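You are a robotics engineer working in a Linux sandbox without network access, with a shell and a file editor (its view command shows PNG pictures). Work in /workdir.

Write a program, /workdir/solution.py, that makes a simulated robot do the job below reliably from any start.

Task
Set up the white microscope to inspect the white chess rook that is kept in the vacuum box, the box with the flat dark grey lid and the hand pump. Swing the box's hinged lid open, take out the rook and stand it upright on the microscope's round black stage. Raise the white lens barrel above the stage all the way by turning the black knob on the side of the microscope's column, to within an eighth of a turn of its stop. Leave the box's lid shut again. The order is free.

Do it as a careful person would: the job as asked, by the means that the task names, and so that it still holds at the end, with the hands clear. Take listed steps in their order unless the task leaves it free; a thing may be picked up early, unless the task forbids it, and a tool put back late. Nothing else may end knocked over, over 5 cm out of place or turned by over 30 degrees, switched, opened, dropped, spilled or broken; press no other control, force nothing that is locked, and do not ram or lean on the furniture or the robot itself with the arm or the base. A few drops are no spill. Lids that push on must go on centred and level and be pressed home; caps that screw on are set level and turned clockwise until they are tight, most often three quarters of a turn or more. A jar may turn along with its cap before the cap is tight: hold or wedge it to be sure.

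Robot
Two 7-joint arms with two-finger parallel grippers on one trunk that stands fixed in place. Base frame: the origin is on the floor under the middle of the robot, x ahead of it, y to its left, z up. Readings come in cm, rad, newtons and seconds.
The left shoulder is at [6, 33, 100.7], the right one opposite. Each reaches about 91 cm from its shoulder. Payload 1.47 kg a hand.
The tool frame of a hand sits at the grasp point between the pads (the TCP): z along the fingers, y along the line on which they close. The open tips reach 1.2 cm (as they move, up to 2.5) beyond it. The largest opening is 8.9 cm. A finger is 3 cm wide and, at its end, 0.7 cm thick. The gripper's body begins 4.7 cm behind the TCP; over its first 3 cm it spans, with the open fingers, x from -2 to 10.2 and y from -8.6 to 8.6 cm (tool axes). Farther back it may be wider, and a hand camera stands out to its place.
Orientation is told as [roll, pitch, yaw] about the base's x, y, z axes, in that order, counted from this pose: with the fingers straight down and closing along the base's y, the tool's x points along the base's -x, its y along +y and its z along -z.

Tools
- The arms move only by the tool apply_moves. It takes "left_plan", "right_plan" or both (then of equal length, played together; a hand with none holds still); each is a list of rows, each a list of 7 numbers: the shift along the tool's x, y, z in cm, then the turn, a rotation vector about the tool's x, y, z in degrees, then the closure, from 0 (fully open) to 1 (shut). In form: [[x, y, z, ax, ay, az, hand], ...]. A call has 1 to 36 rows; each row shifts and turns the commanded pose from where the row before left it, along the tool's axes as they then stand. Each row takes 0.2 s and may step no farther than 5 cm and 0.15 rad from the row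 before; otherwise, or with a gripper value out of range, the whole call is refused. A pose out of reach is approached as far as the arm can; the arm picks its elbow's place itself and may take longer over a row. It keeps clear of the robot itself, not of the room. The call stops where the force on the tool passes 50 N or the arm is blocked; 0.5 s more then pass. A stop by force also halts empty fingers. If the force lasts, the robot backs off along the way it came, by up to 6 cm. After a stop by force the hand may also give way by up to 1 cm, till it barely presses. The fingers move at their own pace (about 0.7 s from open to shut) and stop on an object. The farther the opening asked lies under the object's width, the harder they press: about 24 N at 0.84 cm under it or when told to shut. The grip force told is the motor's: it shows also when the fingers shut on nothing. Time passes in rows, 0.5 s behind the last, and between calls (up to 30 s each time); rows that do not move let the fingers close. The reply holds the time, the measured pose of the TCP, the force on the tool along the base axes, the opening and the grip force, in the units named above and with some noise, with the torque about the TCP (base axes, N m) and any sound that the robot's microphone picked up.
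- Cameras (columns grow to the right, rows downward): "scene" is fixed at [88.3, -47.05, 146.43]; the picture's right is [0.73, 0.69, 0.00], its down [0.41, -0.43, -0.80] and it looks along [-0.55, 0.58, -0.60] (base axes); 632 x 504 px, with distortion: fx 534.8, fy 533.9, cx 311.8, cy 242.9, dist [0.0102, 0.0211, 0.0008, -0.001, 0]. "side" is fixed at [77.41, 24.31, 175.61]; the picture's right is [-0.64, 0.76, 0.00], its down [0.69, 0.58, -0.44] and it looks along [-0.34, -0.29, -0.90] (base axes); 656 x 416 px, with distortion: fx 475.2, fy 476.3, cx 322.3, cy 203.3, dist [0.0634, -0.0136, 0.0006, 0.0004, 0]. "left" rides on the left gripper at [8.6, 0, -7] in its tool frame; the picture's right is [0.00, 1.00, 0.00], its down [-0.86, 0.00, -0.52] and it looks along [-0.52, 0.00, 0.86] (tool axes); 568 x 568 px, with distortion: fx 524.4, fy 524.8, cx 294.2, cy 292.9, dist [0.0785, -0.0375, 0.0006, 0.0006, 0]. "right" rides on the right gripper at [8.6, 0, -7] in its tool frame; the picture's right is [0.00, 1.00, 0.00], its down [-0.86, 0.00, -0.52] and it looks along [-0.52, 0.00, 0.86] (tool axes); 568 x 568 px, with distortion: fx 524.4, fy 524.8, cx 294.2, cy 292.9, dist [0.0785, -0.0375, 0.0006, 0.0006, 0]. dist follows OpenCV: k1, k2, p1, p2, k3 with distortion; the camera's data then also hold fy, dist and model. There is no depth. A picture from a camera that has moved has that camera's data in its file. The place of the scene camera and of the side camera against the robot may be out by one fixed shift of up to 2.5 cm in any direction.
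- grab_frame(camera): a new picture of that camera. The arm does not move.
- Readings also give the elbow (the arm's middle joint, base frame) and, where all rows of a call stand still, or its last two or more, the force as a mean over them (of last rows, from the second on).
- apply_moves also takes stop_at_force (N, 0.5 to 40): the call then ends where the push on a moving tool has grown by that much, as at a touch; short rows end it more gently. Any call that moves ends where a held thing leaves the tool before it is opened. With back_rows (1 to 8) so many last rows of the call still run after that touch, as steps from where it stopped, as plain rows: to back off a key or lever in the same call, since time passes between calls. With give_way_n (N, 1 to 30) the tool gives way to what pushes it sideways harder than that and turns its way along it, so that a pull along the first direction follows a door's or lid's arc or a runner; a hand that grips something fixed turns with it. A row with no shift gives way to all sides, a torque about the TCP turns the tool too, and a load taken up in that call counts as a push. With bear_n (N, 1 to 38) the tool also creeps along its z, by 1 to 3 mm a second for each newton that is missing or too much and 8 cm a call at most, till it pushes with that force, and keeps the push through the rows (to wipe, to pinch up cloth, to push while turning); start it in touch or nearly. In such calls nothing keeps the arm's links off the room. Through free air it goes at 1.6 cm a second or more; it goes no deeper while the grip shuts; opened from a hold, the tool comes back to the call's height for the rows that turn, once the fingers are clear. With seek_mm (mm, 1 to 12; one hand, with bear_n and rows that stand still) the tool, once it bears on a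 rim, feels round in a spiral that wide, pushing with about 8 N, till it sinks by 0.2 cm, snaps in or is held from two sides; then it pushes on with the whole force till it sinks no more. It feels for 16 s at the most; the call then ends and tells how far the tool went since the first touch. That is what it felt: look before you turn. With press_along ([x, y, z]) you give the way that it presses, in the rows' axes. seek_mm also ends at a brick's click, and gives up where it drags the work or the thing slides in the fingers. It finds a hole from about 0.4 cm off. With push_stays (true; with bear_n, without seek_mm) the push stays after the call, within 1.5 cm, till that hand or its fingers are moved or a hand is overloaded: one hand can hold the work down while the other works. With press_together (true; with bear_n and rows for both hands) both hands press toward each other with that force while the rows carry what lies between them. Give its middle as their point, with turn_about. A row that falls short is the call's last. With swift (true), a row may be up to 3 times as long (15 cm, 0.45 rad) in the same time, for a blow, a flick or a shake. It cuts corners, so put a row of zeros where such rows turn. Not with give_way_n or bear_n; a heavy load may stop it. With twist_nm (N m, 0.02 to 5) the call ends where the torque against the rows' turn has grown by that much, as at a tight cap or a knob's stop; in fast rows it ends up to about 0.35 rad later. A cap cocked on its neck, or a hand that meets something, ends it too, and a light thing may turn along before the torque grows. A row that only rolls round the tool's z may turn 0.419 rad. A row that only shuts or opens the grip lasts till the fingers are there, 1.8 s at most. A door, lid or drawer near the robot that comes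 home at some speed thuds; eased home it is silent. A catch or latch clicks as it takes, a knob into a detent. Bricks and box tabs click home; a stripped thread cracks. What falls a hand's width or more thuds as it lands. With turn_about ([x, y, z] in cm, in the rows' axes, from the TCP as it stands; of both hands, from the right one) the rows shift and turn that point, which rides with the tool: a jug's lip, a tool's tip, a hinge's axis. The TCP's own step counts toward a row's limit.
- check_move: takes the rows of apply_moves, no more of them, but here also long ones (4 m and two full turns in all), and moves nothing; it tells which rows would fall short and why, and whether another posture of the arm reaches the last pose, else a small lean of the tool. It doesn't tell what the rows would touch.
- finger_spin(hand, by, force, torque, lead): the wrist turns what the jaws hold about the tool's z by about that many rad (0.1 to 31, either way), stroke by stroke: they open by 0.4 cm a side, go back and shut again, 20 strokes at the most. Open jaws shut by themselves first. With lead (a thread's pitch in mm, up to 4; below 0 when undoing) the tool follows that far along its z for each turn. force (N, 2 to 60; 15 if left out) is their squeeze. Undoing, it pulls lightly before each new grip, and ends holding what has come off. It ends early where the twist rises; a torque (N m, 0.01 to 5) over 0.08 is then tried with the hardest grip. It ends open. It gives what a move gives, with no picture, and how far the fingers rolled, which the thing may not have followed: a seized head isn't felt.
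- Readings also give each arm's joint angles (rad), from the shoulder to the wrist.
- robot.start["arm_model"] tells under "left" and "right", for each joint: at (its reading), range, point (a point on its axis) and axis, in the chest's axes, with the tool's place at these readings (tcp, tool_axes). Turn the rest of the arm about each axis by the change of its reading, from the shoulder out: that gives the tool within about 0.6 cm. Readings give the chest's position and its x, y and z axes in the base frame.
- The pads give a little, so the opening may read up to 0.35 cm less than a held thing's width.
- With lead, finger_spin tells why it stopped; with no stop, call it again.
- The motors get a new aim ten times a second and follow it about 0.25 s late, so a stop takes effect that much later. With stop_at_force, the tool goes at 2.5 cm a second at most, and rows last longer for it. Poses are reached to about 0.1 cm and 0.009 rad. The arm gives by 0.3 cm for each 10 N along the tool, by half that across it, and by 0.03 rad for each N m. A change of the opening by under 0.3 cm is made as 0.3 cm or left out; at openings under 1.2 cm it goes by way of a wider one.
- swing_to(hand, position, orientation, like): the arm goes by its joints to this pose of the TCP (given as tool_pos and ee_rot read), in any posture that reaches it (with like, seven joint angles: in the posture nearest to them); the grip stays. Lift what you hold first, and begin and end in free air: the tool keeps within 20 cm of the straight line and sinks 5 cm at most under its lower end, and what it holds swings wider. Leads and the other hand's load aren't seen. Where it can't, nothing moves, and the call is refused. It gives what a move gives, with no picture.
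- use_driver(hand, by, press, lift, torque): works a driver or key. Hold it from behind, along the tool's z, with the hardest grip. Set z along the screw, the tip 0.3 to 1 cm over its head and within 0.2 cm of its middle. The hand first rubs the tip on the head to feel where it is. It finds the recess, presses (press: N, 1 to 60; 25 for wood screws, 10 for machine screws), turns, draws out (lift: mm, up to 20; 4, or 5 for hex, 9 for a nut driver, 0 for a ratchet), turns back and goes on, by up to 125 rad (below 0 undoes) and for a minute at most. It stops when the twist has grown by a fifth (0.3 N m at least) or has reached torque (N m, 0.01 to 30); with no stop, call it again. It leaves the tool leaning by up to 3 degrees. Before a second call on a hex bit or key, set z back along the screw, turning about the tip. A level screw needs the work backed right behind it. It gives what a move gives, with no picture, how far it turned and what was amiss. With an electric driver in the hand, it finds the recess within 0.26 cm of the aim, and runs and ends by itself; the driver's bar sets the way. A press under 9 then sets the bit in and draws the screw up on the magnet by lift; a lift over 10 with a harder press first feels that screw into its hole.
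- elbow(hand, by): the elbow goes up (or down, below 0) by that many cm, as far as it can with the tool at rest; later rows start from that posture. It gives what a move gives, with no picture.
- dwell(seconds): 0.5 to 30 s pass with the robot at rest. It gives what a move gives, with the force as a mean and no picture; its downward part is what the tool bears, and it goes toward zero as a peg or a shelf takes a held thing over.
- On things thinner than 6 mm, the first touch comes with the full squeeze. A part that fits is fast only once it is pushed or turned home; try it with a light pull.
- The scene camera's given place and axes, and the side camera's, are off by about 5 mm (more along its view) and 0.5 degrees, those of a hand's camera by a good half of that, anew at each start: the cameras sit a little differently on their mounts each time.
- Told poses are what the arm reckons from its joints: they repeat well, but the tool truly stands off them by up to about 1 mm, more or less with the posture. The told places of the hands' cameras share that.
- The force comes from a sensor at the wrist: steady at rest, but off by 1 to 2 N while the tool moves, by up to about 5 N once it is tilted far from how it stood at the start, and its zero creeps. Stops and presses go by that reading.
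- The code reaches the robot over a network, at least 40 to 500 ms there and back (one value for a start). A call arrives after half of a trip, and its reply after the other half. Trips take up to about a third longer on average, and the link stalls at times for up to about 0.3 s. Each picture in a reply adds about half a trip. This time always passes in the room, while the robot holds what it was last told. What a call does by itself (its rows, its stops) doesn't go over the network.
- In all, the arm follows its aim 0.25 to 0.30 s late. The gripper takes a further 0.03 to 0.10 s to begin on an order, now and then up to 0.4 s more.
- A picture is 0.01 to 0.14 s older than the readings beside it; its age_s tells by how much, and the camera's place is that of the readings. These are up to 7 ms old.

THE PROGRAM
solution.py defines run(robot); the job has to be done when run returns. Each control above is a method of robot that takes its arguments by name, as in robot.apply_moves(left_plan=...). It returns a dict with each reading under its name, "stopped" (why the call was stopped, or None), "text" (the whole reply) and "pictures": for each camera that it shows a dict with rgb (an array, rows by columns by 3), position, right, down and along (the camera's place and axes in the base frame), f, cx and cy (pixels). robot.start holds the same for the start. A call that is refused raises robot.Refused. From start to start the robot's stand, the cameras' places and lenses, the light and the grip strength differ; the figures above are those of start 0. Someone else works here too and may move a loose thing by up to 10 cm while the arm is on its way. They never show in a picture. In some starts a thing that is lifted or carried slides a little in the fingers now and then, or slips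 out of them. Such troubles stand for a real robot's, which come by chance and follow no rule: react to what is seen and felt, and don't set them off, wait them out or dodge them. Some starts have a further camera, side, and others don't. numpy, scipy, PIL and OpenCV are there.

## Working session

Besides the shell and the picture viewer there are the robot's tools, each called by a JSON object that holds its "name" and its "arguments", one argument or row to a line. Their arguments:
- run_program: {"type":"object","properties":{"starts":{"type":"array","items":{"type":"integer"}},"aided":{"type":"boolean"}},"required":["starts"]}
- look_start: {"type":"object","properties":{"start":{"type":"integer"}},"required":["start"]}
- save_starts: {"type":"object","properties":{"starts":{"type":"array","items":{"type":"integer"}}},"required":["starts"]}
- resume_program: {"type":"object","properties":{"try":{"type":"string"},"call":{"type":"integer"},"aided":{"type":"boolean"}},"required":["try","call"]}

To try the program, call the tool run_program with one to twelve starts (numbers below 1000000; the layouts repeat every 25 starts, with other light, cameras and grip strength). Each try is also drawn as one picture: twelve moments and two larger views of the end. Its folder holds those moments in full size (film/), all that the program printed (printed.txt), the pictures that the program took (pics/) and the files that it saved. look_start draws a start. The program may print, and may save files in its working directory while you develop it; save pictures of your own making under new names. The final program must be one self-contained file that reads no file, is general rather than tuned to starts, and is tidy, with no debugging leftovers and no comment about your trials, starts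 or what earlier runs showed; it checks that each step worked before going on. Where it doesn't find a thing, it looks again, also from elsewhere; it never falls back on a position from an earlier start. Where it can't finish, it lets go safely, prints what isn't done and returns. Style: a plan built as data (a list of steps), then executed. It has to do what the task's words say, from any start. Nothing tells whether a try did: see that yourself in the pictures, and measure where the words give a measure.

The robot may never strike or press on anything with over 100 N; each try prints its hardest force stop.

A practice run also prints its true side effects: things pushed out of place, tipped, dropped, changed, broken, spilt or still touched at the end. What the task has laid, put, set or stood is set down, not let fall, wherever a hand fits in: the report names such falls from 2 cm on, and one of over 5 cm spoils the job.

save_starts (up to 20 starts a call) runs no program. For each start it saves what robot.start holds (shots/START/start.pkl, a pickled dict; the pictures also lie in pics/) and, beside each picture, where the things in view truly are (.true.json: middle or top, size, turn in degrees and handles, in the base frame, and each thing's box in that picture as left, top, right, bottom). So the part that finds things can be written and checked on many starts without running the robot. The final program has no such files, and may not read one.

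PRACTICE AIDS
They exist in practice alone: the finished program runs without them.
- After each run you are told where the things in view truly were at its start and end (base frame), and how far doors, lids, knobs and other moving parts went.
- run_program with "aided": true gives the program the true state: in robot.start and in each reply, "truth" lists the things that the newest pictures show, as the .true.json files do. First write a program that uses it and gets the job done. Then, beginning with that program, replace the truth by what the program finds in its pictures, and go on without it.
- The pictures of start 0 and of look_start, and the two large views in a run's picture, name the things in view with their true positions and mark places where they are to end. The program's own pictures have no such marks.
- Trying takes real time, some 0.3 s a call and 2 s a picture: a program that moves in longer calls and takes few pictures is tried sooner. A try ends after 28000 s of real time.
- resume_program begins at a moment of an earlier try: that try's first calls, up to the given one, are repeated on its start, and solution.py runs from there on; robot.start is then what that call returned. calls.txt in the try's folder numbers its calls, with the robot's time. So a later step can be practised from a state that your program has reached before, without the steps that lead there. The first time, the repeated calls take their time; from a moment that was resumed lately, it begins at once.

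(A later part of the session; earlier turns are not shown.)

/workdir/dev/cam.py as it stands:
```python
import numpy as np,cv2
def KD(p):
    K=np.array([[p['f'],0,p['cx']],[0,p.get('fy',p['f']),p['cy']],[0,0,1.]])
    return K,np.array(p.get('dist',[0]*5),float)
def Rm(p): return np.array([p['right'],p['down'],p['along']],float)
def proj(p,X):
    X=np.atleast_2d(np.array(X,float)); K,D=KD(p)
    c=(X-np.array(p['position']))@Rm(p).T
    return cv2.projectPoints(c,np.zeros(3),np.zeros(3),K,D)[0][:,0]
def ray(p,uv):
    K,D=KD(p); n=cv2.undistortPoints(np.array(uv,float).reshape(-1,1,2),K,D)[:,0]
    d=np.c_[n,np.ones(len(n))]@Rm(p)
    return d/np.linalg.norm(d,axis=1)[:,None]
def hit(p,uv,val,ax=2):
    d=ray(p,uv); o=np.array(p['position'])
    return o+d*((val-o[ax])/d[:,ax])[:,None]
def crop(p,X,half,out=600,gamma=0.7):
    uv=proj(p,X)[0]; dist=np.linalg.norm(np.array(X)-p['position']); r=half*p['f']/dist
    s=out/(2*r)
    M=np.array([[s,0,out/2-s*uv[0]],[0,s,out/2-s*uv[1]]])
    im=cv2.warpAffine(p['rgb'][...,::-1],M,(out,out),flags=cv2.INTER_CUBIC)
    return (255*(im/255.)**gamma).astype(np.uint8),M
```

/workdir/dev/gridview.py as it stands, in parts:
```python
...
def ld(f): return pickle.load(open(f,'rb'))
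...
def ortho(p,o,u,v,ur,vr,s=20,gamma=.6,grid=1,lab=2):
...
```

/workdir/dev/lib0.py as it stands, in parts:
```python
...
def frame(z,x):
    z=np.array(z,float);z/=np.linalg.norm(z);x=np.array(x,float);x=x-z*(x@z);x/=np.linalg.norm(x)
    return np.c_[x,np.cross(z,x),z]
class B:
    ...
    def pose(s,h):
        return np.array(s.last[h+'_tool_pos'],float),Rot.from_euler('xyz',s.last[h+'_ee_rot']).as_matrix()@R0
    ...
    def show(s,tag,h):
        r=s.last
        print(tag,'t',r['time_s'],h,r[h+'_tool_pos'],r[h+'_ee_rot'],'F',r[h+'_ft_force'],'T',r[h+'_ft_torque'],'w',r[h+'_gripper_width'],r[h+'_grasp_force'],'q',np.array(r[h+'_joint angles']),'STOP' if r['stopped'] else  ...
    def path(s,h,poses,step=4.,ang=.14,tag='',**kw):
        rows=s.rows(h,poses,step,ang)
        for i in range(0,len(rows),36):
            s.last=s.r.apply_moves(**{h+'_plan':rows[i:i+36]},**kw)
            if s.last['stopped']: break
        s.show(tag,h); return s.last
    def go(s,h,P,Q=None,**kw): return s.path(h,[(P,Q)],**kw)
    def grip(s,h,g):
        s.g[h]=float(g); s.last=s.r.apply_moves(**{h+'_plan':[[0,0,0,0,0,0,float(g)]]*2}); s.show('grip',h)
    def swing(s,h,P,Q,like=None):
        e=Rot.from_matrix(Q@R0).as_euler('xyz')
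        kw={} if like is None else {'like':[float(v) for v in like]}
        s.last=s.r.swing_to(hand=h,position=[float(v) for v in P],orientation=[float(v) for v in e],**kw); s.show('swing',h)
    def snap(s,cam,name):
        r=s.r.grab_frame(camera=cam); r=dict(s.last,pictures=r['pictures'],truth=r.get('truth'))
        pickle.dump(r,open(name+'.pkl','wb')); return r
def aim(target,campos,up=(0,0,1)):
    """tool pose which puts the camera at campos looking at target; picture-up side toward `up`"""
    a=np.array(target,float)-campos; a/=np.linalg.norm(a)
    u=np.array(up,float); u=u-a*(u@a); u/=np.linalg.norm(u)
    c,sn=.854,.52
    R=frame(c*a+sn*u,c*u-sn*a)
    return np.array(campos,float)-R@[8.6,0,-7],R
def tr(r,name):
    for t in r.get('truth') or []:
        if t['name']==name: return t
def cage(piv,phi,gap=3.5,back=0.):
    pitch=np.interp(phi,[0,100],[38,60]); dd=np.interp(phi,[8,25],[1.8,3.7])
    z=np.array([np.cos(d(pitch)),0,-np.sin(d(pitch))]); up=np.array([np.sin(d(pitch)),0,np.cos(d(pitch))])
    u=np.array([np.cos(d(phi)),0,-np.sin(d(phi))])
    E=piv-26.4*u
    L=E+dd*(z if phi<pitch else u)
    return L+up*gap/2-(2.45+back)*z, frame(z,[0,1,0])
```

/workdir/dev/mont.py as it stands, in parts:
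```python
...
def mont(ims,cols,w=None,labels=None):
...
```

```bash
cd /workdir; cat >> dev/lib0.py <<'EOF'
def side(az,th=78): return frame([np.sin(d(th))*np.cos(d(az)),np.sin(d(th))*np.sin(d(az)),-np.cos(d(th))],[0,0,1])
def extra(r):
    known=('time_s','left_','right_','chest')
    print('     ',[l for l in r['text'].split('\n') if not l.startswith(known) and 'joints allow' not in l])
EOF
cat dev/lib0.py > solution.py; cat >> solution.py <<'EOF'
def run(robot):
    b=B(robot); h='right'
    c=np.array([64.1,-17.5,75.6]); Q=frame([0,0,-1],[0,1,0])
    b.g[h]=1-5.5/8.9
    b.go(h,c+[0,0,10],Q)
    b.go(h,c+[0,0,5.0],Q,step=2)
    b.grip(h,1); b.snap(h,'held_top')
    b.go(h,c+[0,0,17],Q,step=2); extra(b.last)
    spot=np.array([52,11,74.])
    b.go(h,[52,11,92.6],Q); extra(b.last)
    b.go(h,spot+[0,0,6],Q,step=2); b.snap(h,'held_low')
    b.go(h,spot+[0,0,4.5],Q,step=.3,stop_at_force=3); extra(b.last)
    b.grip(h,.35)
    b.go(h,spot+[0,0,22],Q); r=b.snap(h,'stood'); print(tr(r,'resin rook'))
    # side look
    Q=side(65,60); b.swing(h,spot+[0,0,3]-18*Q[:,2],Q,like=[1.,.5,-.4,2.,2.5,1.,-2.7])
    Q=side(65); b.go(h,spot+[0,0,3]-12*Q[:,2],Q); b.snap(h,'side12')
    b.go(h,spot+[0,0,3]-6*Q[:,2],Q); b.snap(h,'side6')
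    # knob
    k=np.array([63,25.2,89.]); Q=side(90,90)
    b.go(h,spot+[0,0,18]-6*side(65)[:,2],side(75))
    b.g[h]=.2
    b.go(h,k-12*Q[:,2],Q); b.snap(h,'knob12')
    b.go(h,k-6*Q[:,2],Q); b.snap(h,'knob6')
    b.go(h,k-1.2*Q[:,2],Q,step=1.5); b.snap(h,'knob0')
    b.grip(h,.65)
    for i in range(3):
        r=robot.finger_spin(hand=h,by=3.0); b.last=r; b.show('spin',h); extra(r); print(tr(r,'microscope focus knob')['now'])
    b.snap(h,'knob1')
EOF
```

```text
(no output)
```

{"name": "resume_program", "arguments": {
  "try": "005_start0",
  "call": 22,
  "aided": true
}}

```text
start 0: the program ran to its end; ended at 129 s after 29 calls; force stops 0; side effects: none; picture: runs/006_start0/film.png
truly, at the start (base frame, cm): vacuum box lid middle [63.8, -17.5, 84.7], turned to -0.0 degrees (shut 0.0, open 100.0); microscope stage top [52.5, 30.0, 77.0], turned -90.0 degrees; microscope focus knob middle [63.0, 25.3, 89.0], turned to 300.0 degrees (shut 0.0, open 300.0); microscope head middle [54.2, 30.0, 88.6], slid to 3.6 (shut 0.0, open 3.7)
truly, at the end (base frame, cm): vacuum box lid middle [79.1, -17.7, 96.4], turned to 100.0 degrees (shut 0.0, open 100.0); microscope stage top [52.6, 29.9, 77.0], turned -90.0 degrees; microscope focus knob middle [63.1, 25.3, 89.0], turned to 3.1 degrees (shut 0.0, open 300.0); microscope head middle [54.3, 29.9, 92.2], slid to 0.04 (shut 0.0, open 3.7); microscope middle [54.1, 29.9, 92.7], turned -90.0 degrees; microscope cord middle [70.4, 20.9, 74.9]; white test lead middle [70.1, 37.4, 74.3]; microscope power switch middle [45.1, 22.7, 78.3], turned to -24.0 degrees (shut -24.0, open 24.0); microscope plug middle [80.0, 22.0, 75.3], turned -90.0 degrees; green test lead middle [77.1,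 37.4, 74.3]; white lead first plug middle [72.2, 49.8, 74.6], turned 0.0 degrees; white lead second plug middle [68.2, 52.3, 74.6], turned 0.0 degrees; green lead first plug middle [79.2, 49.8, 74.6], turned 0.0 degrees; green lead second plug middle [75.2, 52.3, 74.6], turned 0.0 degrees; insert press power switch middle [88.4, 2.2, 79.5], turned to -24.0 degrees (shut -24.0, open 24.0); insert press handle middle [95.3, 9.0, 95.7], slid to -0.0 (shut 0.0, open 6.2)
truly, parts that move: vacuum box lid turns from 0 (shut) to 100 (open) degrees: -0 at the start, -0 to 100 on the way, 100 at the end; microscope focus knob turns from 0 (shut) to 300 (open) degrees: 300 at the start, 3.1 to 300 on the way, 3.1 at the end; microscope head slides from 0 (shut) to 37 (open) mm: 36 at the start, 0.4 to 36 on the way, 0.4 at the end; vacuum pump handle slides from 0 (shut) to 70 (open) mm: -0 at the start, -0 to -0 on the way, -0 at the end; vacuum box vent button slides from 0 (shut) to 3 (open) mm: -0 at the start, -0 to -0 on the way, -0 at the end; microscope power switch turns from -24 (shut) to 24 (open) degrees: -24 at the start, -24 to -24 on the way, -24 at the end; insert press power switch turns from -24 (shut) to 24 (open) degrees: -24 at the start, -24 to -24 on the way, -24 at the end; insert press handle slides from 0 (shut) to 62 (open) mm: -0 at the start, -0 to -0 on the way, -0 at the end
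[ 0.65  0.77  0.15  1.46 -0.13  0.92 -0.74]  
 t 52.6 right [51.95, 10.99, 95.95] [-0.002, 0.002, -1.576] F [-0.1, 0.0, -0.7] T [-0.01, -0.01, 0.0] w 5.75 0.0 q [ 0.64  0.61  0.18  1.23 -0.1   1.32 -0.75]  
{'name': 'resin rook', 'centre': [52.0, 11.0, 76.6], 'size': [3.1, 3.1, 5.2], 'yaw': -90.0, 'tilt': 0, 'foot_top_z': [74.0, 79.2]}
swing t 56.4 right [45.37, -3.16, 86.04] [-0.005, 1.047, -2.016] F [0.9, 0.0, 0.3] T [-0.04, 0.05, 0.1] w 5.75 0.1 q [ 0.81  0.09 -0.32  2.52  2.15  0.69 -2.6 ]  
 t 57.8 right [47.11, 0.37, 79.54] [0.021, 1.358, -1.981] F [0.6, -0.3, 0.5] T [-0.06, 0.02, 0.1] w 5.75 0.1 q [ 0.75  0.52 -0.32  2.44  2.43  1.31 -2.89]  
 t 59.2 right [49.53, 5.69, 78.22] [-0.002, 1.367, -2.011] F [0.5, -0.5, 0.4] T [-0.06, 0.0, 0.1] w 5.75 0.1 q [ 0.78  0.63 -0.25  2.27  2.53  1.24 -2.87]  
 t 61.1 right [49.53, 5.7, 93.2] [-0.021, 1.361, -1.855] F [0.6, 0.3, 0.7] T [-0.12, 0.0, 0.1] w 5.75 0.0 q [ 0.78  0.24 -0.31  2.29  2.12  1.04 -2.56]  
 t 62.8 right [63.02, 13.23, 88.97] [0.88, 1.569, -0.689] F [1.1, -1.0, 0.8] T [-0.17, -0.04, 0.16] w 7.17 0.0 q [ 0.59  0.96 -0.28  1.44  2.03  1.44 -2.37]  
 t 64.2 right [62.95, 19.2, 89.04] [0.62, 1.571, -0.946] F [1.1, -0.7, 1.2] T [-0.22, -0.04, 0.15] w 7.17 0.1 q [ 0.64  1.04 -0.24  1.28  2.06  1.32 -2.32]  
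 t 66.0 right [63.03, 23.99, 89.01] [0.702, 1.571, -0.873] F [1.2, -0.6, 1.4] T [-0.23, -0.04, 0.17] w 7.17 0.1 q [ 0.68  1.13 -0.21  1.11  2.09  1.22 -2.27]  
grip t 67.9 right [63.03, 23.98, 89.02] [0.64, 1.571, -0.936] F [0.6, -0.6, 1.3] T [-0.24, -0.04, -0.27] w 4.01 19.5 q [ 0.68  1.13 -0.21  1.11  2.09  1.22 -2.27]  
spin t 76.2 right [63.06, 24.01, 89.02] [-1.546, -1.428, 3.133] F [0.7, -0.4, 1.2] T [-0.22, -0.05, 0.12] w 6.09 0.0 q [0.39 1.17 0.33 1.06 1.67 0.99 0.69]  
      ['fingers rolled: 3.002', 'strokes: 2']
128.3
spin t 108.5 right [63.08, 24.0, 89.02] [-1.59, -1.145, -3.112] F [0.8, -0.3, 1.0] T [-0.2, -0.04, 0.12] w 5.98 0.0 q [0.32 1.2  0.47 1.06 1.56 0.93 0.39] STOP it turns too hard, or the strokes slip, at about 0.93 N m
      ['fingers rolled: 2.618', 'strokes: 5', 'stopped: it turns too hard, or the strokes slip, at about 0.93 N m']
4.2
spin t 128.5 right [63.13, 24.03, 89.05] [-1.658, -1.489, -3.046] F [1.2, -0.5, 1.0] T [-0.19, -0.05, 0.17] w 5.95 0.0 q [0.31 1.2  0.48 1.06 1.55 0.92 0.73] STOP it turns too hard, or the strokes slip, at about 0.76 N m
      ['fingers rolled: 0.367', 'strokes: 3', 'stopped: it turns too hard, or the strokes slip, at about 0.76 N m']
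3.1
```

```bash
cd /workdir; head -13 runs/006_start0/printed.txt | cut -c1-260; python3 -c "
import sys; sys.path.insert(0,'dev')
from gridview import *
ims=[]
for n in ['held_top','stood','side12','side6','knob12','knob6','knob1']:
    r=ld('runs/006_start0/%s.pkl'%n); ims.append(r['pictures']['right']['rgb'][...,::-1])
    print(n,[(t['name'],t.get('centre')) for t in r['truth'] if t['name'] in('vacuum box','vacuum box lid','resin rook')])
r=ld('runs/006_start0/side12.pkl');p=r['pictures']['right']
c=np.array([52,11,74.]);a=c-p['position'];a[2]=0;a/=np.linalg.norm(a)
ims.append(ortho(p,c,[a[1],-a[0],0],[0,0,-1],(-5,5),(-8,2),56,gamma=1))
cv2.imwrite('view/a.png',mont(ims,4,400))
"

```

```text
 t 36.7 right [64.04, -17.5, 85.63] [-0.002, 0.001, -1.569] F [0.2, 0.0, 0.0] T [0.0, 0.02, 0.0] w 5.47 0.1 q [ 0.22  0.55  0.05  1.62 -0.03  0.98 -1.3 ]  
 t 38.1 right [64.14, -17.51, 80.56] [0.0, 0.001, -1.569] F [0.1, 0.1, -0.1] T [-0.01, 0.01, 0.01] w 5.47 0.0 q [ 0.22  0.62  0.05  1.65 -0.03  0.87 -1.29]  
grip t 40.0 right [64.12, -17.51, 80.57] [0.0, 0.002, -1.574] F [0.1, 0.2, 0.5] T [-0.02, 0.02, 0.0] w 3.09 23.2 q [ 0.22  0.62  0.05  1.65 -0.03  0.87 -1.29]  
 t 42.5 right [64.08, -17.51, 92.64] [0.0, 0.004, -1.574] F [0.1, -0.4, -0.5] T [0.05, 0.01, -0.01] w 3.09 23.3 q [ 0.21  0.48  0.06  1.52 -0.03  1.15 -1.29]  
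      []
 t 44.8 right [51.95, 10.91, 92.37] [0.005, -0.007, -1.569] F [0.0, 0.1, -0.2] T [-0.03, -0.01, 0.0] w 3.09 24.1 q [ 0.64  0.62  0.19  1.31 -0.13  1.23 -0.74]  
      []
 t 47.0 right [51.9, 11.08, 80.07] [-0.004, -0.002, -1.568] F [0.2, 0.1, -0.3] T [-0.02, 0.02, 0.0] w 3.09 24.5 q [ 0.65  0.76  0.15  1.44 -0.12  0.95 -0.74]  
 t 49.3 right [52.01, 11.03, 78.98] [0.002, 0.003, -1.568] F [0.1, -0.1, 0.0] T [0.03, 0.0, -0.01] w 3.09 24.0 q [ 0.65  0.77  0.15  1.46 -0.13  0.92 -0.74] STOP stopped in row 6 (right hand): the force on the tool changed by as much as was asked; the commande
      ["stopped in row 6 (right hand): the force on the tool changed by as much as was asked; the commanded pose now lies on the row's line, as far along as the tool got"]
grip t 50.9 right [52.01, 11.03, 78.98] [0.002, 0.003, -1.568] F [0.1, -0.3, -0.1] T [0.03, 0.01, -0.01] w 5.75 0.1 q [ 0.65  0.77  0.15  1.46 -0.13  0.92 -0.74]  
 t 52.6 right [51.95, 10.99, 95.95] [-0.002, 0.002, -1.576] F [-0.1, 0.0, -0.7] T [-0.01, -0.01, 0.0] w 5.75 0.0 q [ 0.64  0.61  0.18  1.23 -0.1   1.32 -0.75]  
{'name': 'resin rook', 'centre': [52.0, 11.0, 76.6], 'size': [3.1, 3.1, 5.2], 'yaw': -90.0, 'tilt': 0, 'foot_top_z': [74.0, 79.2]}
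held_top [('vacuum box lid', [78.5, -17.5, 96.4]), ('resin rook', [64.0, -17.5, 78.2]), ('vacuum box', [64.1, -21.0, 80.5])]
stood [('vacuum box lid', [78.5, -17.5, 96.4]), ('resin rook', [52.0, 11.0, 76.6]), ('vacuum box', [64.1, -21.0, 80.5])]
side12 [('vacuum box lid', [78.5, -17.5, 96.4]), ('resin rook', [52.0, 11.0, 76.6]), ('vacuum box', [64.1, -21.0, 80.5])]
side6 [('vacuum box lid', [79.1, -17.7, 96.4]), ('resin rook', [52.0, 11.0, 76.6]), ('vacuum box', [64.5, -20.7, 80.5])]
knob12 [('vacuum box lid', [79.1, -17.7, 96.4]), ('resin rook', [52.0, 11.0, 76.6]), ('vacuum box', [64.5, -20.7, 80.5])]
knob6 [('vacuum box lid', [79.1, -17.7, 96.4]), ('resin rook', [52.0, 11.0, 76.6])]
knob1 [('vacuum box lid', [79.1, -17.7, 96.4]), ('resin rook', [52.0, 11.0, 76.6])]
```

View /workdir/view/a.png

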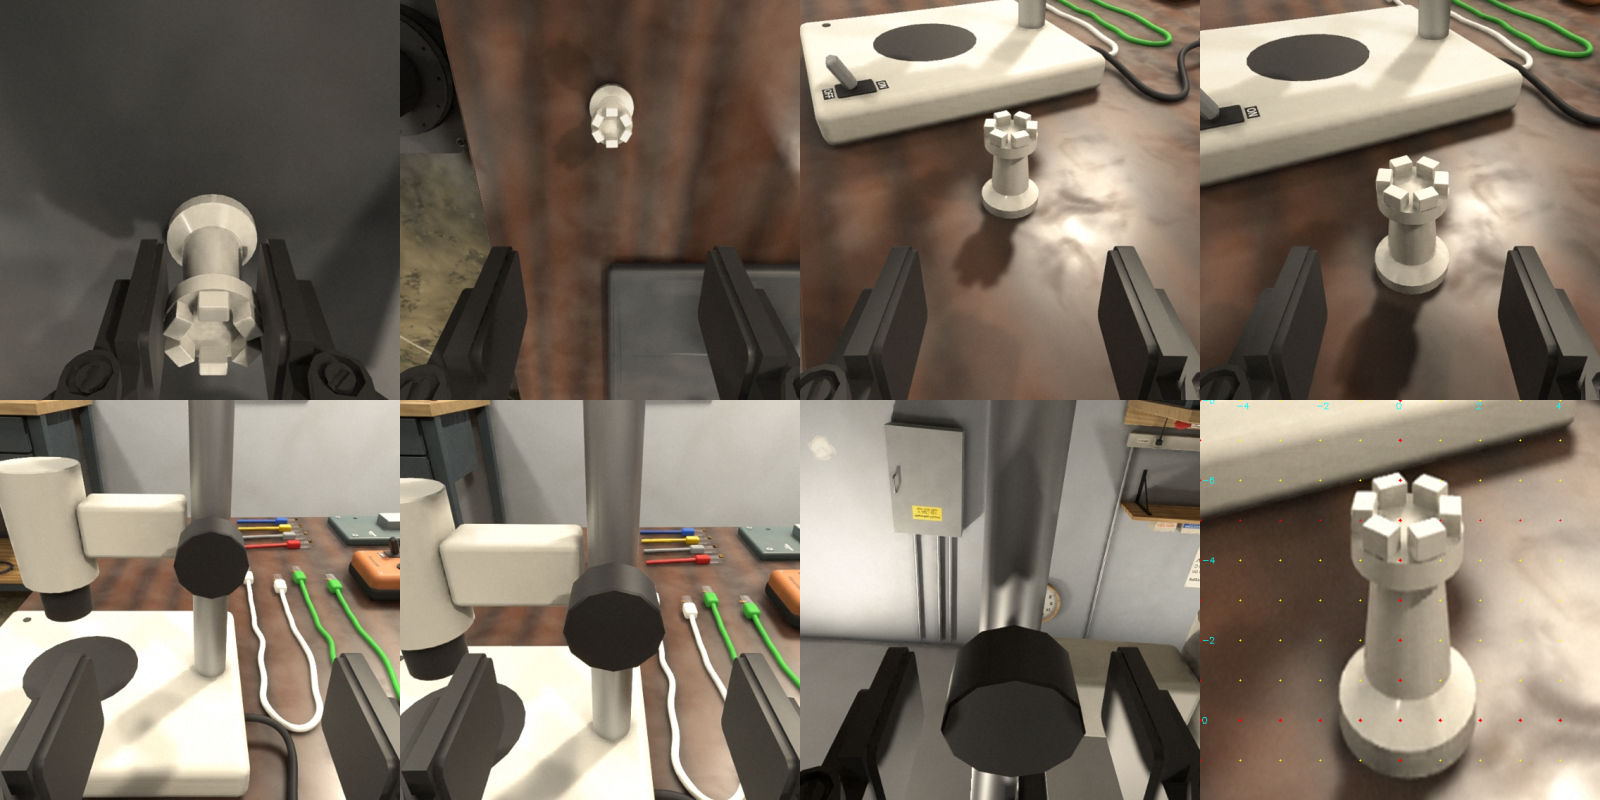

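```bash
cd /workdir; cat dev/lib0.py > solution.py; cat >> solution.py <<'EOF'
def run(robot):
    b=B(robot); h='right'; B.show=lambda s,tag,h: (s.last['stopped'] and print('STOP',s.last['time_s'],s.last['stopped'][:70],s.last[h+'_gripper_width'])) or [print('  ',l) for l in s.last['text'].split('\n') if 'sound' in l or 'heard' in l]
    T={}
    def snap(n,cam='right'):
        r=b.snap(cam,n)
        for t in r['truth']:
            k=t['name']; c=np.array(t.get('centre',t.get('top')))
            if k in T and k in('vacuum box','microscope stage') and np.linalg.norm(c-T[k][0])>.25: print('MOVED',n,k,T[k][0],c)
            T[k]=(c,t)
        return r
    lid=tr(robot.start,'vacuum box lid'); piv=np.array(lid['pivot']); piv[1]=lid['centre'][1]
    st=np.array(tr(robot.start,'microscope stage')['top'])
    b.go('left',[30,42,125],frame([0,0,-1],[-1,0,0]))
    c=piv+[-12,0,-6]
    b.go(h,*aim(c+[-2,-3,5],c+[-20,-3,42],[-1,0,0])); snap('box0')
    b.go(h,*aim(st+[2,0,4],st+[-20,-14,36],[-1,.3,0])); snap('mic0')
    b.go(h,*aim(st+[2,0,4],st+[-4,-20,34],[0,1,0])); snap('mic1')
    b.swing(h,*aim(st+[5,0,8],st+[2,-26,26],[0,0,1]),like=[.6,.7,-.2,1.6,1.9,1.,-2.2]); snap('mic2')
    k=st+[10.5,-6,12]; Q=side(90,90); b.g[h]=1-5.6/8.9
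    b.go(h,k+[0,-5,0],Q); snap('knob5')
    b.go(h,k,Q,step=1,stop_at_force=5)
    roll=lambda a: Q@Rot.from_rotvec([0,0,d(a)]).as_matrix()
    for i in range(5):
        b.grip(h,1); F=b.last['right_ft_force']
        r=b.go(h,k,roll(110),ang=.07,twist_nm=.25); print('stroke',F,r['right_ft_force'],r['right_ft_torque'],tr(r,'microscope focus knob')['now'])
        b.grip(h,1-5.6/8.9); b.go(h,k,Q)
        if r['stopped']: break
    b.go(h,k+[0,-5,0],Q); b.go(h,*aim(st+[5,0,10],st+[2,-26,26],[0,0,1])); r=snap('mic3'); print('knob',tr(r,'microscope focus knob')['now'])
    b.go(h,st+[-4,-22,30]); b.g[h]=1-3.5/8.9
    b.swing(h,*aim(c+[-4,0,5],c+[-10,8,36],[0,1,0]),like=[.6,0,-.3,1.8,0,1.3,-1.2]); snap('box1')
    b.go(h,*cage(piv,-1.2,back=6)); snap('tab_pre')
    b.go(h,*cage(piv,-1.2),stop_at_force=6)
    r=b.path(h,[cage(piv,a) for a in np.linspace(0,99,36)]); print('lid',tr(r,'vacuum box lid')['now'])
    b.go(h,*cage(piv,99,back=7)); snap('lid_open')
    b.go(h,*aim(c+[0,-3,0],c+[-18,-3,40],[-1,.4,0])); r=snap('box2'); rk=np.array(tr(r,'resin rook')['centre']); print('rook',rk-c)
    Q=frame([0,0,-1],[-1,1,0]); b.g[h]=1-5.5/8.9
    for i in range(3):
        b.go(h,rk+[0,0,10],Q); r=snap('rook_above'); new=np.array(tr(r,'resin rook')['centre'])
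        if np.linalg.norm(new-rk)<.3: break
        print('ROOK MOVED',new-rk); rk=new
    b.go(h,rk+[0,0,2.4],Q,step=1,stop_at_force=5); b.grip(h,1)
    def inhand(n):
        r=snap(n); t=tr(r,'resin rook'); P,R=b.pose(h)
        print(n,'w',r['right_gripper_width'],t and (R.T@(np.array(t['centre'])-P),t['tilt'],t['centre'])); return r['right_gripper_width']>2
    inhand('held0')
    spot=st+[0,-15,-3]; Q2=frame([0,0,-1],[-1,.5,0])
    b.path(h,[(rk+[0,0,13],Q),(spot+[0,0,17.2],Q2),(spot+[0,0,7],Q2)],step=2)
    if not inhand('held1'):
        b.go(h,b.pose(h)[0]+[0,0,20]); inhand('lost'); return
    b.go(h,spot+[0,0,4],Q2,step=.4,stop_at_force=3); b.grip(h,1-5.5/8.9)
    b.go(h,spot+[0,0,20],Q2); r=snap('stood'); print(tr(r,'resin rook'))
    rk=np.array(tr(r,'resin rook')['centre']); Q=side(65); G=rk+[0,0,.6]-.6*Q[:,2]
    b.swing(h,G+[0,0,16]-3*Q[:,2],side(65,65),like=[.9,.3,-.3,2.2,2.2,.8,-2.6])
    b.go(h,G+[0,0,4]-5*Q[:,2],Q); r=snap('side_pre'); print('side_pre',np.array(tr(r,'resin rook')['centre'])-rk)
    b.go(h,G,Q,step=1,stop_at_force=5); b.grip(h,1); inhand('held2')
    Q3=side(100); G3=st+[0,0,3.2]-.6*Q3[:,2]; hz=Q3[:,2]*[1,1,0]
    b.path(h,[(G+[0,0,4.5],Q),(G3+[0,0,1.5]-8*hz,Q3)],step=1.5); inhand('held3')
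    b.go(h,G3+[0,0,1.2],Q3,step=1.5)
    if not inhand('held4'):
        b.go(h,b.pose(h)[0]-12*hz+[0,0,8]); inhand('lost'); return
    b.go(h,G3+[0,0,-.8],Q3,step=.3,stop_at_force=3); b.grip(h,1-5/8.9)
    b.go(h,G3-7*hz+[0,0,1.5],Q3,step=1.5); r=snap('placed'); print(tr(r,'resin rook'),st)
    b.go(h,*aim(st+[2,0,6],st+[2,-26,26],[0,0,1])); snap('mic4')
    b.go(h,st+[-4,-22,30]); b.g[h]=1-3.5/8.9
    b.swing(h,*aim(c+[4,0,10],c+[-16,10,42],[0,1,0]),like=[.6,0,-.3,1.8,0,1.3,-1.2]); snap('box3')
    b.go(h,*cage(piv,99,back=7)); b.go(h,*cage(piv,99),stop_at_force=6)
    r=b.path(h,[cage(piv,a) for a in np.r_[np.linspace(98,10,30),np.linspace(9,-1.2,12)]]); print('lid',tr(r,'vacuum box lid')['now'])
    b.go(h,*cage(piv,-1.2,back=6)); b.go(h,*aim(c+[-4,0,5],c+[-10,8,36],[0,1,0])); snap('box4')
EOF
```

```text
(no output)
```

{"name": "run_program", "arguments": {
  "starts": [2,3],
  "aided": true
}}

```text
start 2: the program ran to its end; ended at 94 s after 47 calls; force stops 0; side effects: none; picture: runs/007_start2/film.png
truly, at the start (base frame, cm): vacuum box lid middle [58.8, -27.5, 84.7], turned to -0.0 degrees (shut 0.0, open 100.0); resin rook middle [59.0, -27.5, 78.2], turned -90.0 degrees; microscope stage top [47.5, 20.0, 77.0], turned -90.0 degrees; microscope focus knob middle [58.0, 15.3, 89.0], turned to 300.0 degrees (shut 0.0, open 300.0); microscope head middle [49.2, 20.0, 88.6], slid to 3.6 (shut 0.0, open 3.7)
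truly, at the end (base frame, cm): vacuum box lid middle [73.3, -27.5, 96.4], turned to 98.6 degrees (shut 0.0, open 100.0); resin rook middle [57.1, -19.1, 78.2], turned -88.0 degrees; microscope stage top [47.5, 20.0, 77.0], turned -90.0 degrees; microscope focus knob middle [58.0, 15.3, 89.0], turned to 1.7 degrees (shut 0.0, open 300.0); microscope head middle [49.2, 20.0, 92.2], slid to 0.02 (shut 0.0, open 3.7); microscope middle [49.0, 20.0, 92.7], turned -90.0 degrees; microscope power switch middle [39.9, 12.8, 78.3], turned to -24.0 degrees (shut -24.0, open 24.0); microscope cord middle [65.4, 10.8, 74.9]; microscope plug middle [75.0, 12.0, 75.3], turned -90.0 degrees; white test lead middle [65.1, 27.4, 74.3]; green test lead middle [72.1, 27.4, 74.3]; insert press handle middle [90.3, -1.0, 95.7], slid to -0.0 (shut 0.0, open 6.2); insert press power switch middle [83.4, -7.8, 79.5], turned to -24.0 degrees (shut -24.0, open 24.0)
truly, parts that move: vacuum box lid turns from 0 (shut) to 100 (open) degrees: -0 at the start, -0 to 98.6 on the way, 98.6 at the end; microscope focus knob turns from 0 (shut) to 300 (open) degrees: 300 at the start, 1.6 to 300 on the way, 1.7 at the end; microscope head slides from 0 (shut) to 37 (open) mm: 36 at the start, 0.2 to 36 on the way, 0.2 at the end; vacuum pump handle slides from 0 (shut) to 70 (open) mm: -0 at the start, -0 to -0 on the way, -0 at the end; vacuum box vent button slides from 0 (shut) to 3 (open) mm: -0 at the start, -0 to -0 on the way, -0 at the end; microscope power switch turns from -24 (shut) to 24 (open) degrees: -24 at the start, -24 to -24 on the way, -24 at the end; insert press power switch turns from -24 (shut) to 24 (open) degrees: -24 at the start, -24 to -24 on the way, -24 at the end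; insert press handle slides from 0 (shut) to 62 (open) mm: -0 at the start, -0 to -0 on the way, -0 at the end
stroke [-1.5, 0.2, 0.1] [0.8, 0.0, 0.1] [-0.49, 0.02, -0.02] 190.5
stroke [0.0, -0.8, 0.5] [-1.1, -0.3, 0.4] [0.03, -0.06, -0.14] 82.4
STOP 48.6 stopped in row 23 (right hand): the torque grew by the amount asked; t 3.95
stroke [0.6, -0.7, -0.2] [0.1, 0.2, 0.6] [-0.47, -0.04, -0.15] 1.6
knob 1.7
lid 98.6
rook [ 0.1  0.  -0.2]
held0 w 0.0 (array([7.41, 4.5 , 2.45]), 0, [57.1, -19.1, 78.2])
held1 w 0.0 (array([-19.39, -17.16,   2.7 ]), 0, [57.1, -19.1, 78.2])
lost w 0.0 (array([-19.38, -17.07,  22.74]), 0, [57.1, -19.1, 78.2])

start 3: the program ran to its end; ended at 168 s after 77 calls; force stops 0; side effects: none; picture: runs/007_start3/film.png
truly, at the start (base frame, cm): vacuum box lid middle [63.8, -17.5, 84.7], turned to -0.0 degrees (shut 0.0, open 100.0); microscope stage top [52.5, 30.0, 77.0], turned -90.0 degrees; microscope focus knob middle [63.0, 25.3, 89.0], turned to 300.0 degrees (shut 0.0, open 300.0)
truly, at the end (base frame, cm): vacuum box lid middle [83.7, -19.5, 96.4], turned to 100.0 degrees (shut 0.0, open 100.0); resin rook middle [52.5, 30.2, 79.6], turned -35.0 degrees; microscope stage top [52.6, 30.0, 77.0], turned -90.0 degrees; microscope focus knob middle [63.1, 25.3, 89.0], turned to 3.6 degrees (shut 0.0, open 300.0); vacuum pump handle middle [72.6, -33.8, 90.0], slid to -0.0 (shut 0.0, open 7.0); vacuum box vent button middle [57.6, -29.9, 79.4], slid to -0.0 (shut 0.0, open 0.3); vacuum box middle [68.8, -19.5, 80.5], turned -103.0 degrees; microscope head middle [54.3, 30.0, 92.2], slid to 0.04 (shut 0.0, open 3.7)
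truly, parts that move: vacuum box lid turns from 0 (shut) to 100 (open) degrees: -0 at the start, -0 to 100 on the way, 100 at the end; microscope focus knob turns from 0 (shut) to 300 (open) degrees: 300 at the start, 3.5 to 300 on the way, 3.6 at the end; vacuum pump handle slides from 0 (shut) to 70 (open) mm: -0 at the start, -0 to -0 on the way, -0 at the end; vacuum box vent button slides from 0 (shut) to 3 (open) mm: -0 at the start, -0 to -0 on the way, -0 at the end; microscope head slides from 0 (shut) to 37 (open) mm: 36 at the start, 0.4 to 36 on the way, 0.4 at the end; microscope power switch turns from -24 (shut) to 24 (open) degrees: -24 at the start, -24 to -24 on the way, -24 at the end; insert press power switch turns from -24 (shut) to 24 (open) degrees: -24 at the start, -24 to -24 on the way, -24 at the end; insert press handle slides from 0 (shut) to 62 (open) mm: -0 at the start, -0 to -0 on the way, -0 at the end
stroke [0.7, -0.5, -2.2] [-4.9, -1.6, -0.2] [0.46, 0.02, 0.2] 190.2
stroke [-4.7, -3.3, -2.0] [-6.7, -3.5, -0.9] [0.27, 0.03, 0.24] 83.2
STOP 54.2 stopped in row 23 (right hand): the torque grew by the amount asked; t 4.0
stroke [-6.0, -3.4, -1.7] [2.0, 0.6, -2.4] [0.32, 0.08, 0.06] 3.5
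knob 3.5
lid 98.9
rook [ 0.1  0.  -0.2]
ROOK MOVED [-0.1  7.8  0. ]
STOP 97.6 stopped in row 8 (right hand): the force on the tool changed by as muc 5.48
held0 w 2.99 (array([0.04, 0.04, 3.98]), 0, [64.0, -9.6, 78.2])
held1 w 2.99 (array([0.08, 0.01, 3.99]), 0, [52.4, 15.1, 77.1])
STOP 108.7 stopped in row 3 (right hand): the force on the tool changed by as muc 2.99
{'name': 'resin rook', 'centre': [52.5, 15.1, 76.6], 'size': [3.1, 3.1, 5.2], 'yaw': -70.0, 'tilt': 0, 'foot_top_z': [74.0, 79.2]}
side_pre [0. 0. 0.]
STOP 123.1 stopped in row 8 (right hand): the force on the tool changed by as muc 5.48
held2 w 2.96 (array([-0.9 ,  0.01,  0.94]), 0, [52.4, 15.1, 76.6])
held3 w 2.96 (array([-0.89, -0.  ,  0.96]), 1, [53.9, 22.4, 80.7])
held4 w 2.96 (array([-0.89, -0.01,  0.92]), 1, [52.4, 30.2, 80.4])
STOP 132.9 stopped in row 5 (right hand): the force on the tool changed by as muc 2.96
{'name': 'resin rook', 'centre': [52.5, 30.2, 79.6], 'size': [3.1, 3.1, 5.2], 'yaw': -35.0, 'tilt': 0, 'foot_top_z': [77.0, 82.2]} [52.5 30.  77. ]
MOVED mic4 vacuum box [ 64.1 -21.   80.5] [ 68.8 -19.5  80.5]
lid 100.0
```

```bash
cd /workdir; python3 -c "
import sys,os,glob; sys.path.insert(0,'dev')
from gridview import *
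np.set_printoptions(suppress=True,precision=2,linewidth=200)
rs=[(ld(f),os.path.basename(f)[:-4]) for f in glob.glob('runs/007_start3/*.pkl')]
for r,n in sorted(rs,key=lambda t:t[0]['time_s'])[8:]:
    print(n,r['time_s'],r['right_tool_pos'],np.array(r['right_joint angles']),r['right_elbow'],[(t['name'][7:],t.get('centre')) for t in r['truth'] if t['name'] in('vacuum box','vacuum box lid')])
"; sed -n 50,70p runs/007_start3/calls.txt | tr '\n' ';'

```

```text
lid_open 83.9 [76.21, -17.48, 115.9] [-0.06  0.61  0.58  0.92 -0.54  1.21 -1.14] [26.41, -31.21, 122.3] [('box lid', [78.3, -17.5, 96.4]), ('box', [64.1, -21.0, 80.5])]
box2 87.4 [53.49, -22.06, 110.23] [-0.8   0.13  1.    1.57  0.11  1.54 -2.59] [13.8, -34.71, 129.4] [('box lid', [78.3, -17.5, 96.4]), ('box', [64.1, -21.0, 80.5])]
rook_above 93.2 [64.06, -9.83, 88.2] [-0.12  0.72  0.7   1.43 -0.49  1.17 -1.7 ] [28.6, -32.19, 120.0] [('box lid', [78.3, -17.5, 96.4]), ('box', [64.1, -21.0, 80.5])]
held0 100.2 [64.0, -9.65, 82.18] [-0.1   0.79  0.66  1.48 -0.53  1.04 -1.67] [30.0, -32.2, 118.3] [('box lid', [78.4, -17.5, 96.4]), ('box', [64.1, -21.0, 80.5])]
held1 106.6 [52.47, 15.04, 81.09] [ 0.38  0.99  0.7   1.2  -0.62  1.16 -1.58] [29.5, -19.9, 113.5] [('box lid', [78.4, -17.5, 96.4]), ('box', [64.1, -21.0, 80.5])]
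stood 112.0 [52.45, 15.0, 93.99] [ 0.43  0.87  0.73  1.   -0.55  1.44 -1.65] [27.19, -19.41, 116.51] [('box lid', [78.4, -17.5, 96.4]), ('box', [64.1, -21.0, 80.5])]
side_pre 118.5 [50.24, 10.11, 82.4] [ 0.86  0.56 -0.24  2.2   2.58  1.07 -2.81] [19.91, -18.79, 122.89] [('box lid', [78.4, -17.5, 96.4]), ('box', [64.1, -21.0, 80.5])]
held2 124.8 [52.08, 14.44, 77.68] [ 0.87  0.77 -0.21  1.99  2.63  1.07 -2.82] [22.39, -15.39, 118.2] [('box lid', [78.4, -17.5, 96.4]), ('box', [64.1, -21.0, 80.5])]
held3 127.8 [54.03, 21.66, 81.77] [ 0.76  1.01 -0.26  1.42  1.9   1.28 -2.37] [26.79, -15.01, 112.01] [('box lid', [83.7, -19.5, 96.4])]
held4 130.5 [52.53, 29.5, 81.46] [ 0.83  1.13 -0.21  1.19  1.93  1.14 -2.28] [26.1, -12.5, 108.4] [('box lid', [83.7, -19.5, 96.4])]
placed 136.3 [53.83, 22.64, 81.85] [ 0.75  1.02 -0.22  1.39  1.88  1.24 -2.35] [27.0, -15.09, 111.8] [('box lid', [83.7, -19.5, 96.4])]
mic4 139.5 [54.44, 10.03, 93.69] [ 0.65  0.56 -0.28  1.9   1.91  1.33 -2.43] [22.62, -22.19, 122.92] [('box lid', [83.7, -19.5, 96.4]), ('box', [68.8, -19.5, 80.5])]
box3 146.0 [52.88, -13.66, 112.65] [ 1.08 -0.43 -0.61  2.18 -0.3   0.71 -1.05] [4.79, -41.72, 129.19] [('box lid', [83.7, -19.5, 96.4]), ('box', [68.8, -19.5, 80.5])]
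box4 167.8 [55.77, -15.64, 105.29] [ 1.89 -0.57 -1.37  1.92 -0.42  1.05 -0.98] [15.49, -45.51, 126.02] [('box lid', [83.7, -19.5, 96.4]), ('box', [68.8, -19.5, 80.5])]
50 112.0 s apply_moves;51 112.3 s grab_frame;52 116.7 s swing_to;53 118.5 s apply_moves;54 118.8 s grab_frame;55 123.1 s apply_moves;56 124.8 s apply_moves;57 125.1 s grab_frame;58 127.8 s apply_moves;59 128.2 s grab_frame;60 130.5 s apply_moves;61 130.8 s grab_frame;62 132.9 s apply_moves;63 134.4 s apply_moves;64 136.3 s apply_moves;65 136.7 s grab_frame;66 139.5 s apply_moves;67 139.9 s grab_frame;68 142.6 s apply_moves;69 146.0 s swing_to;70 146.4 s grab_frame;
```

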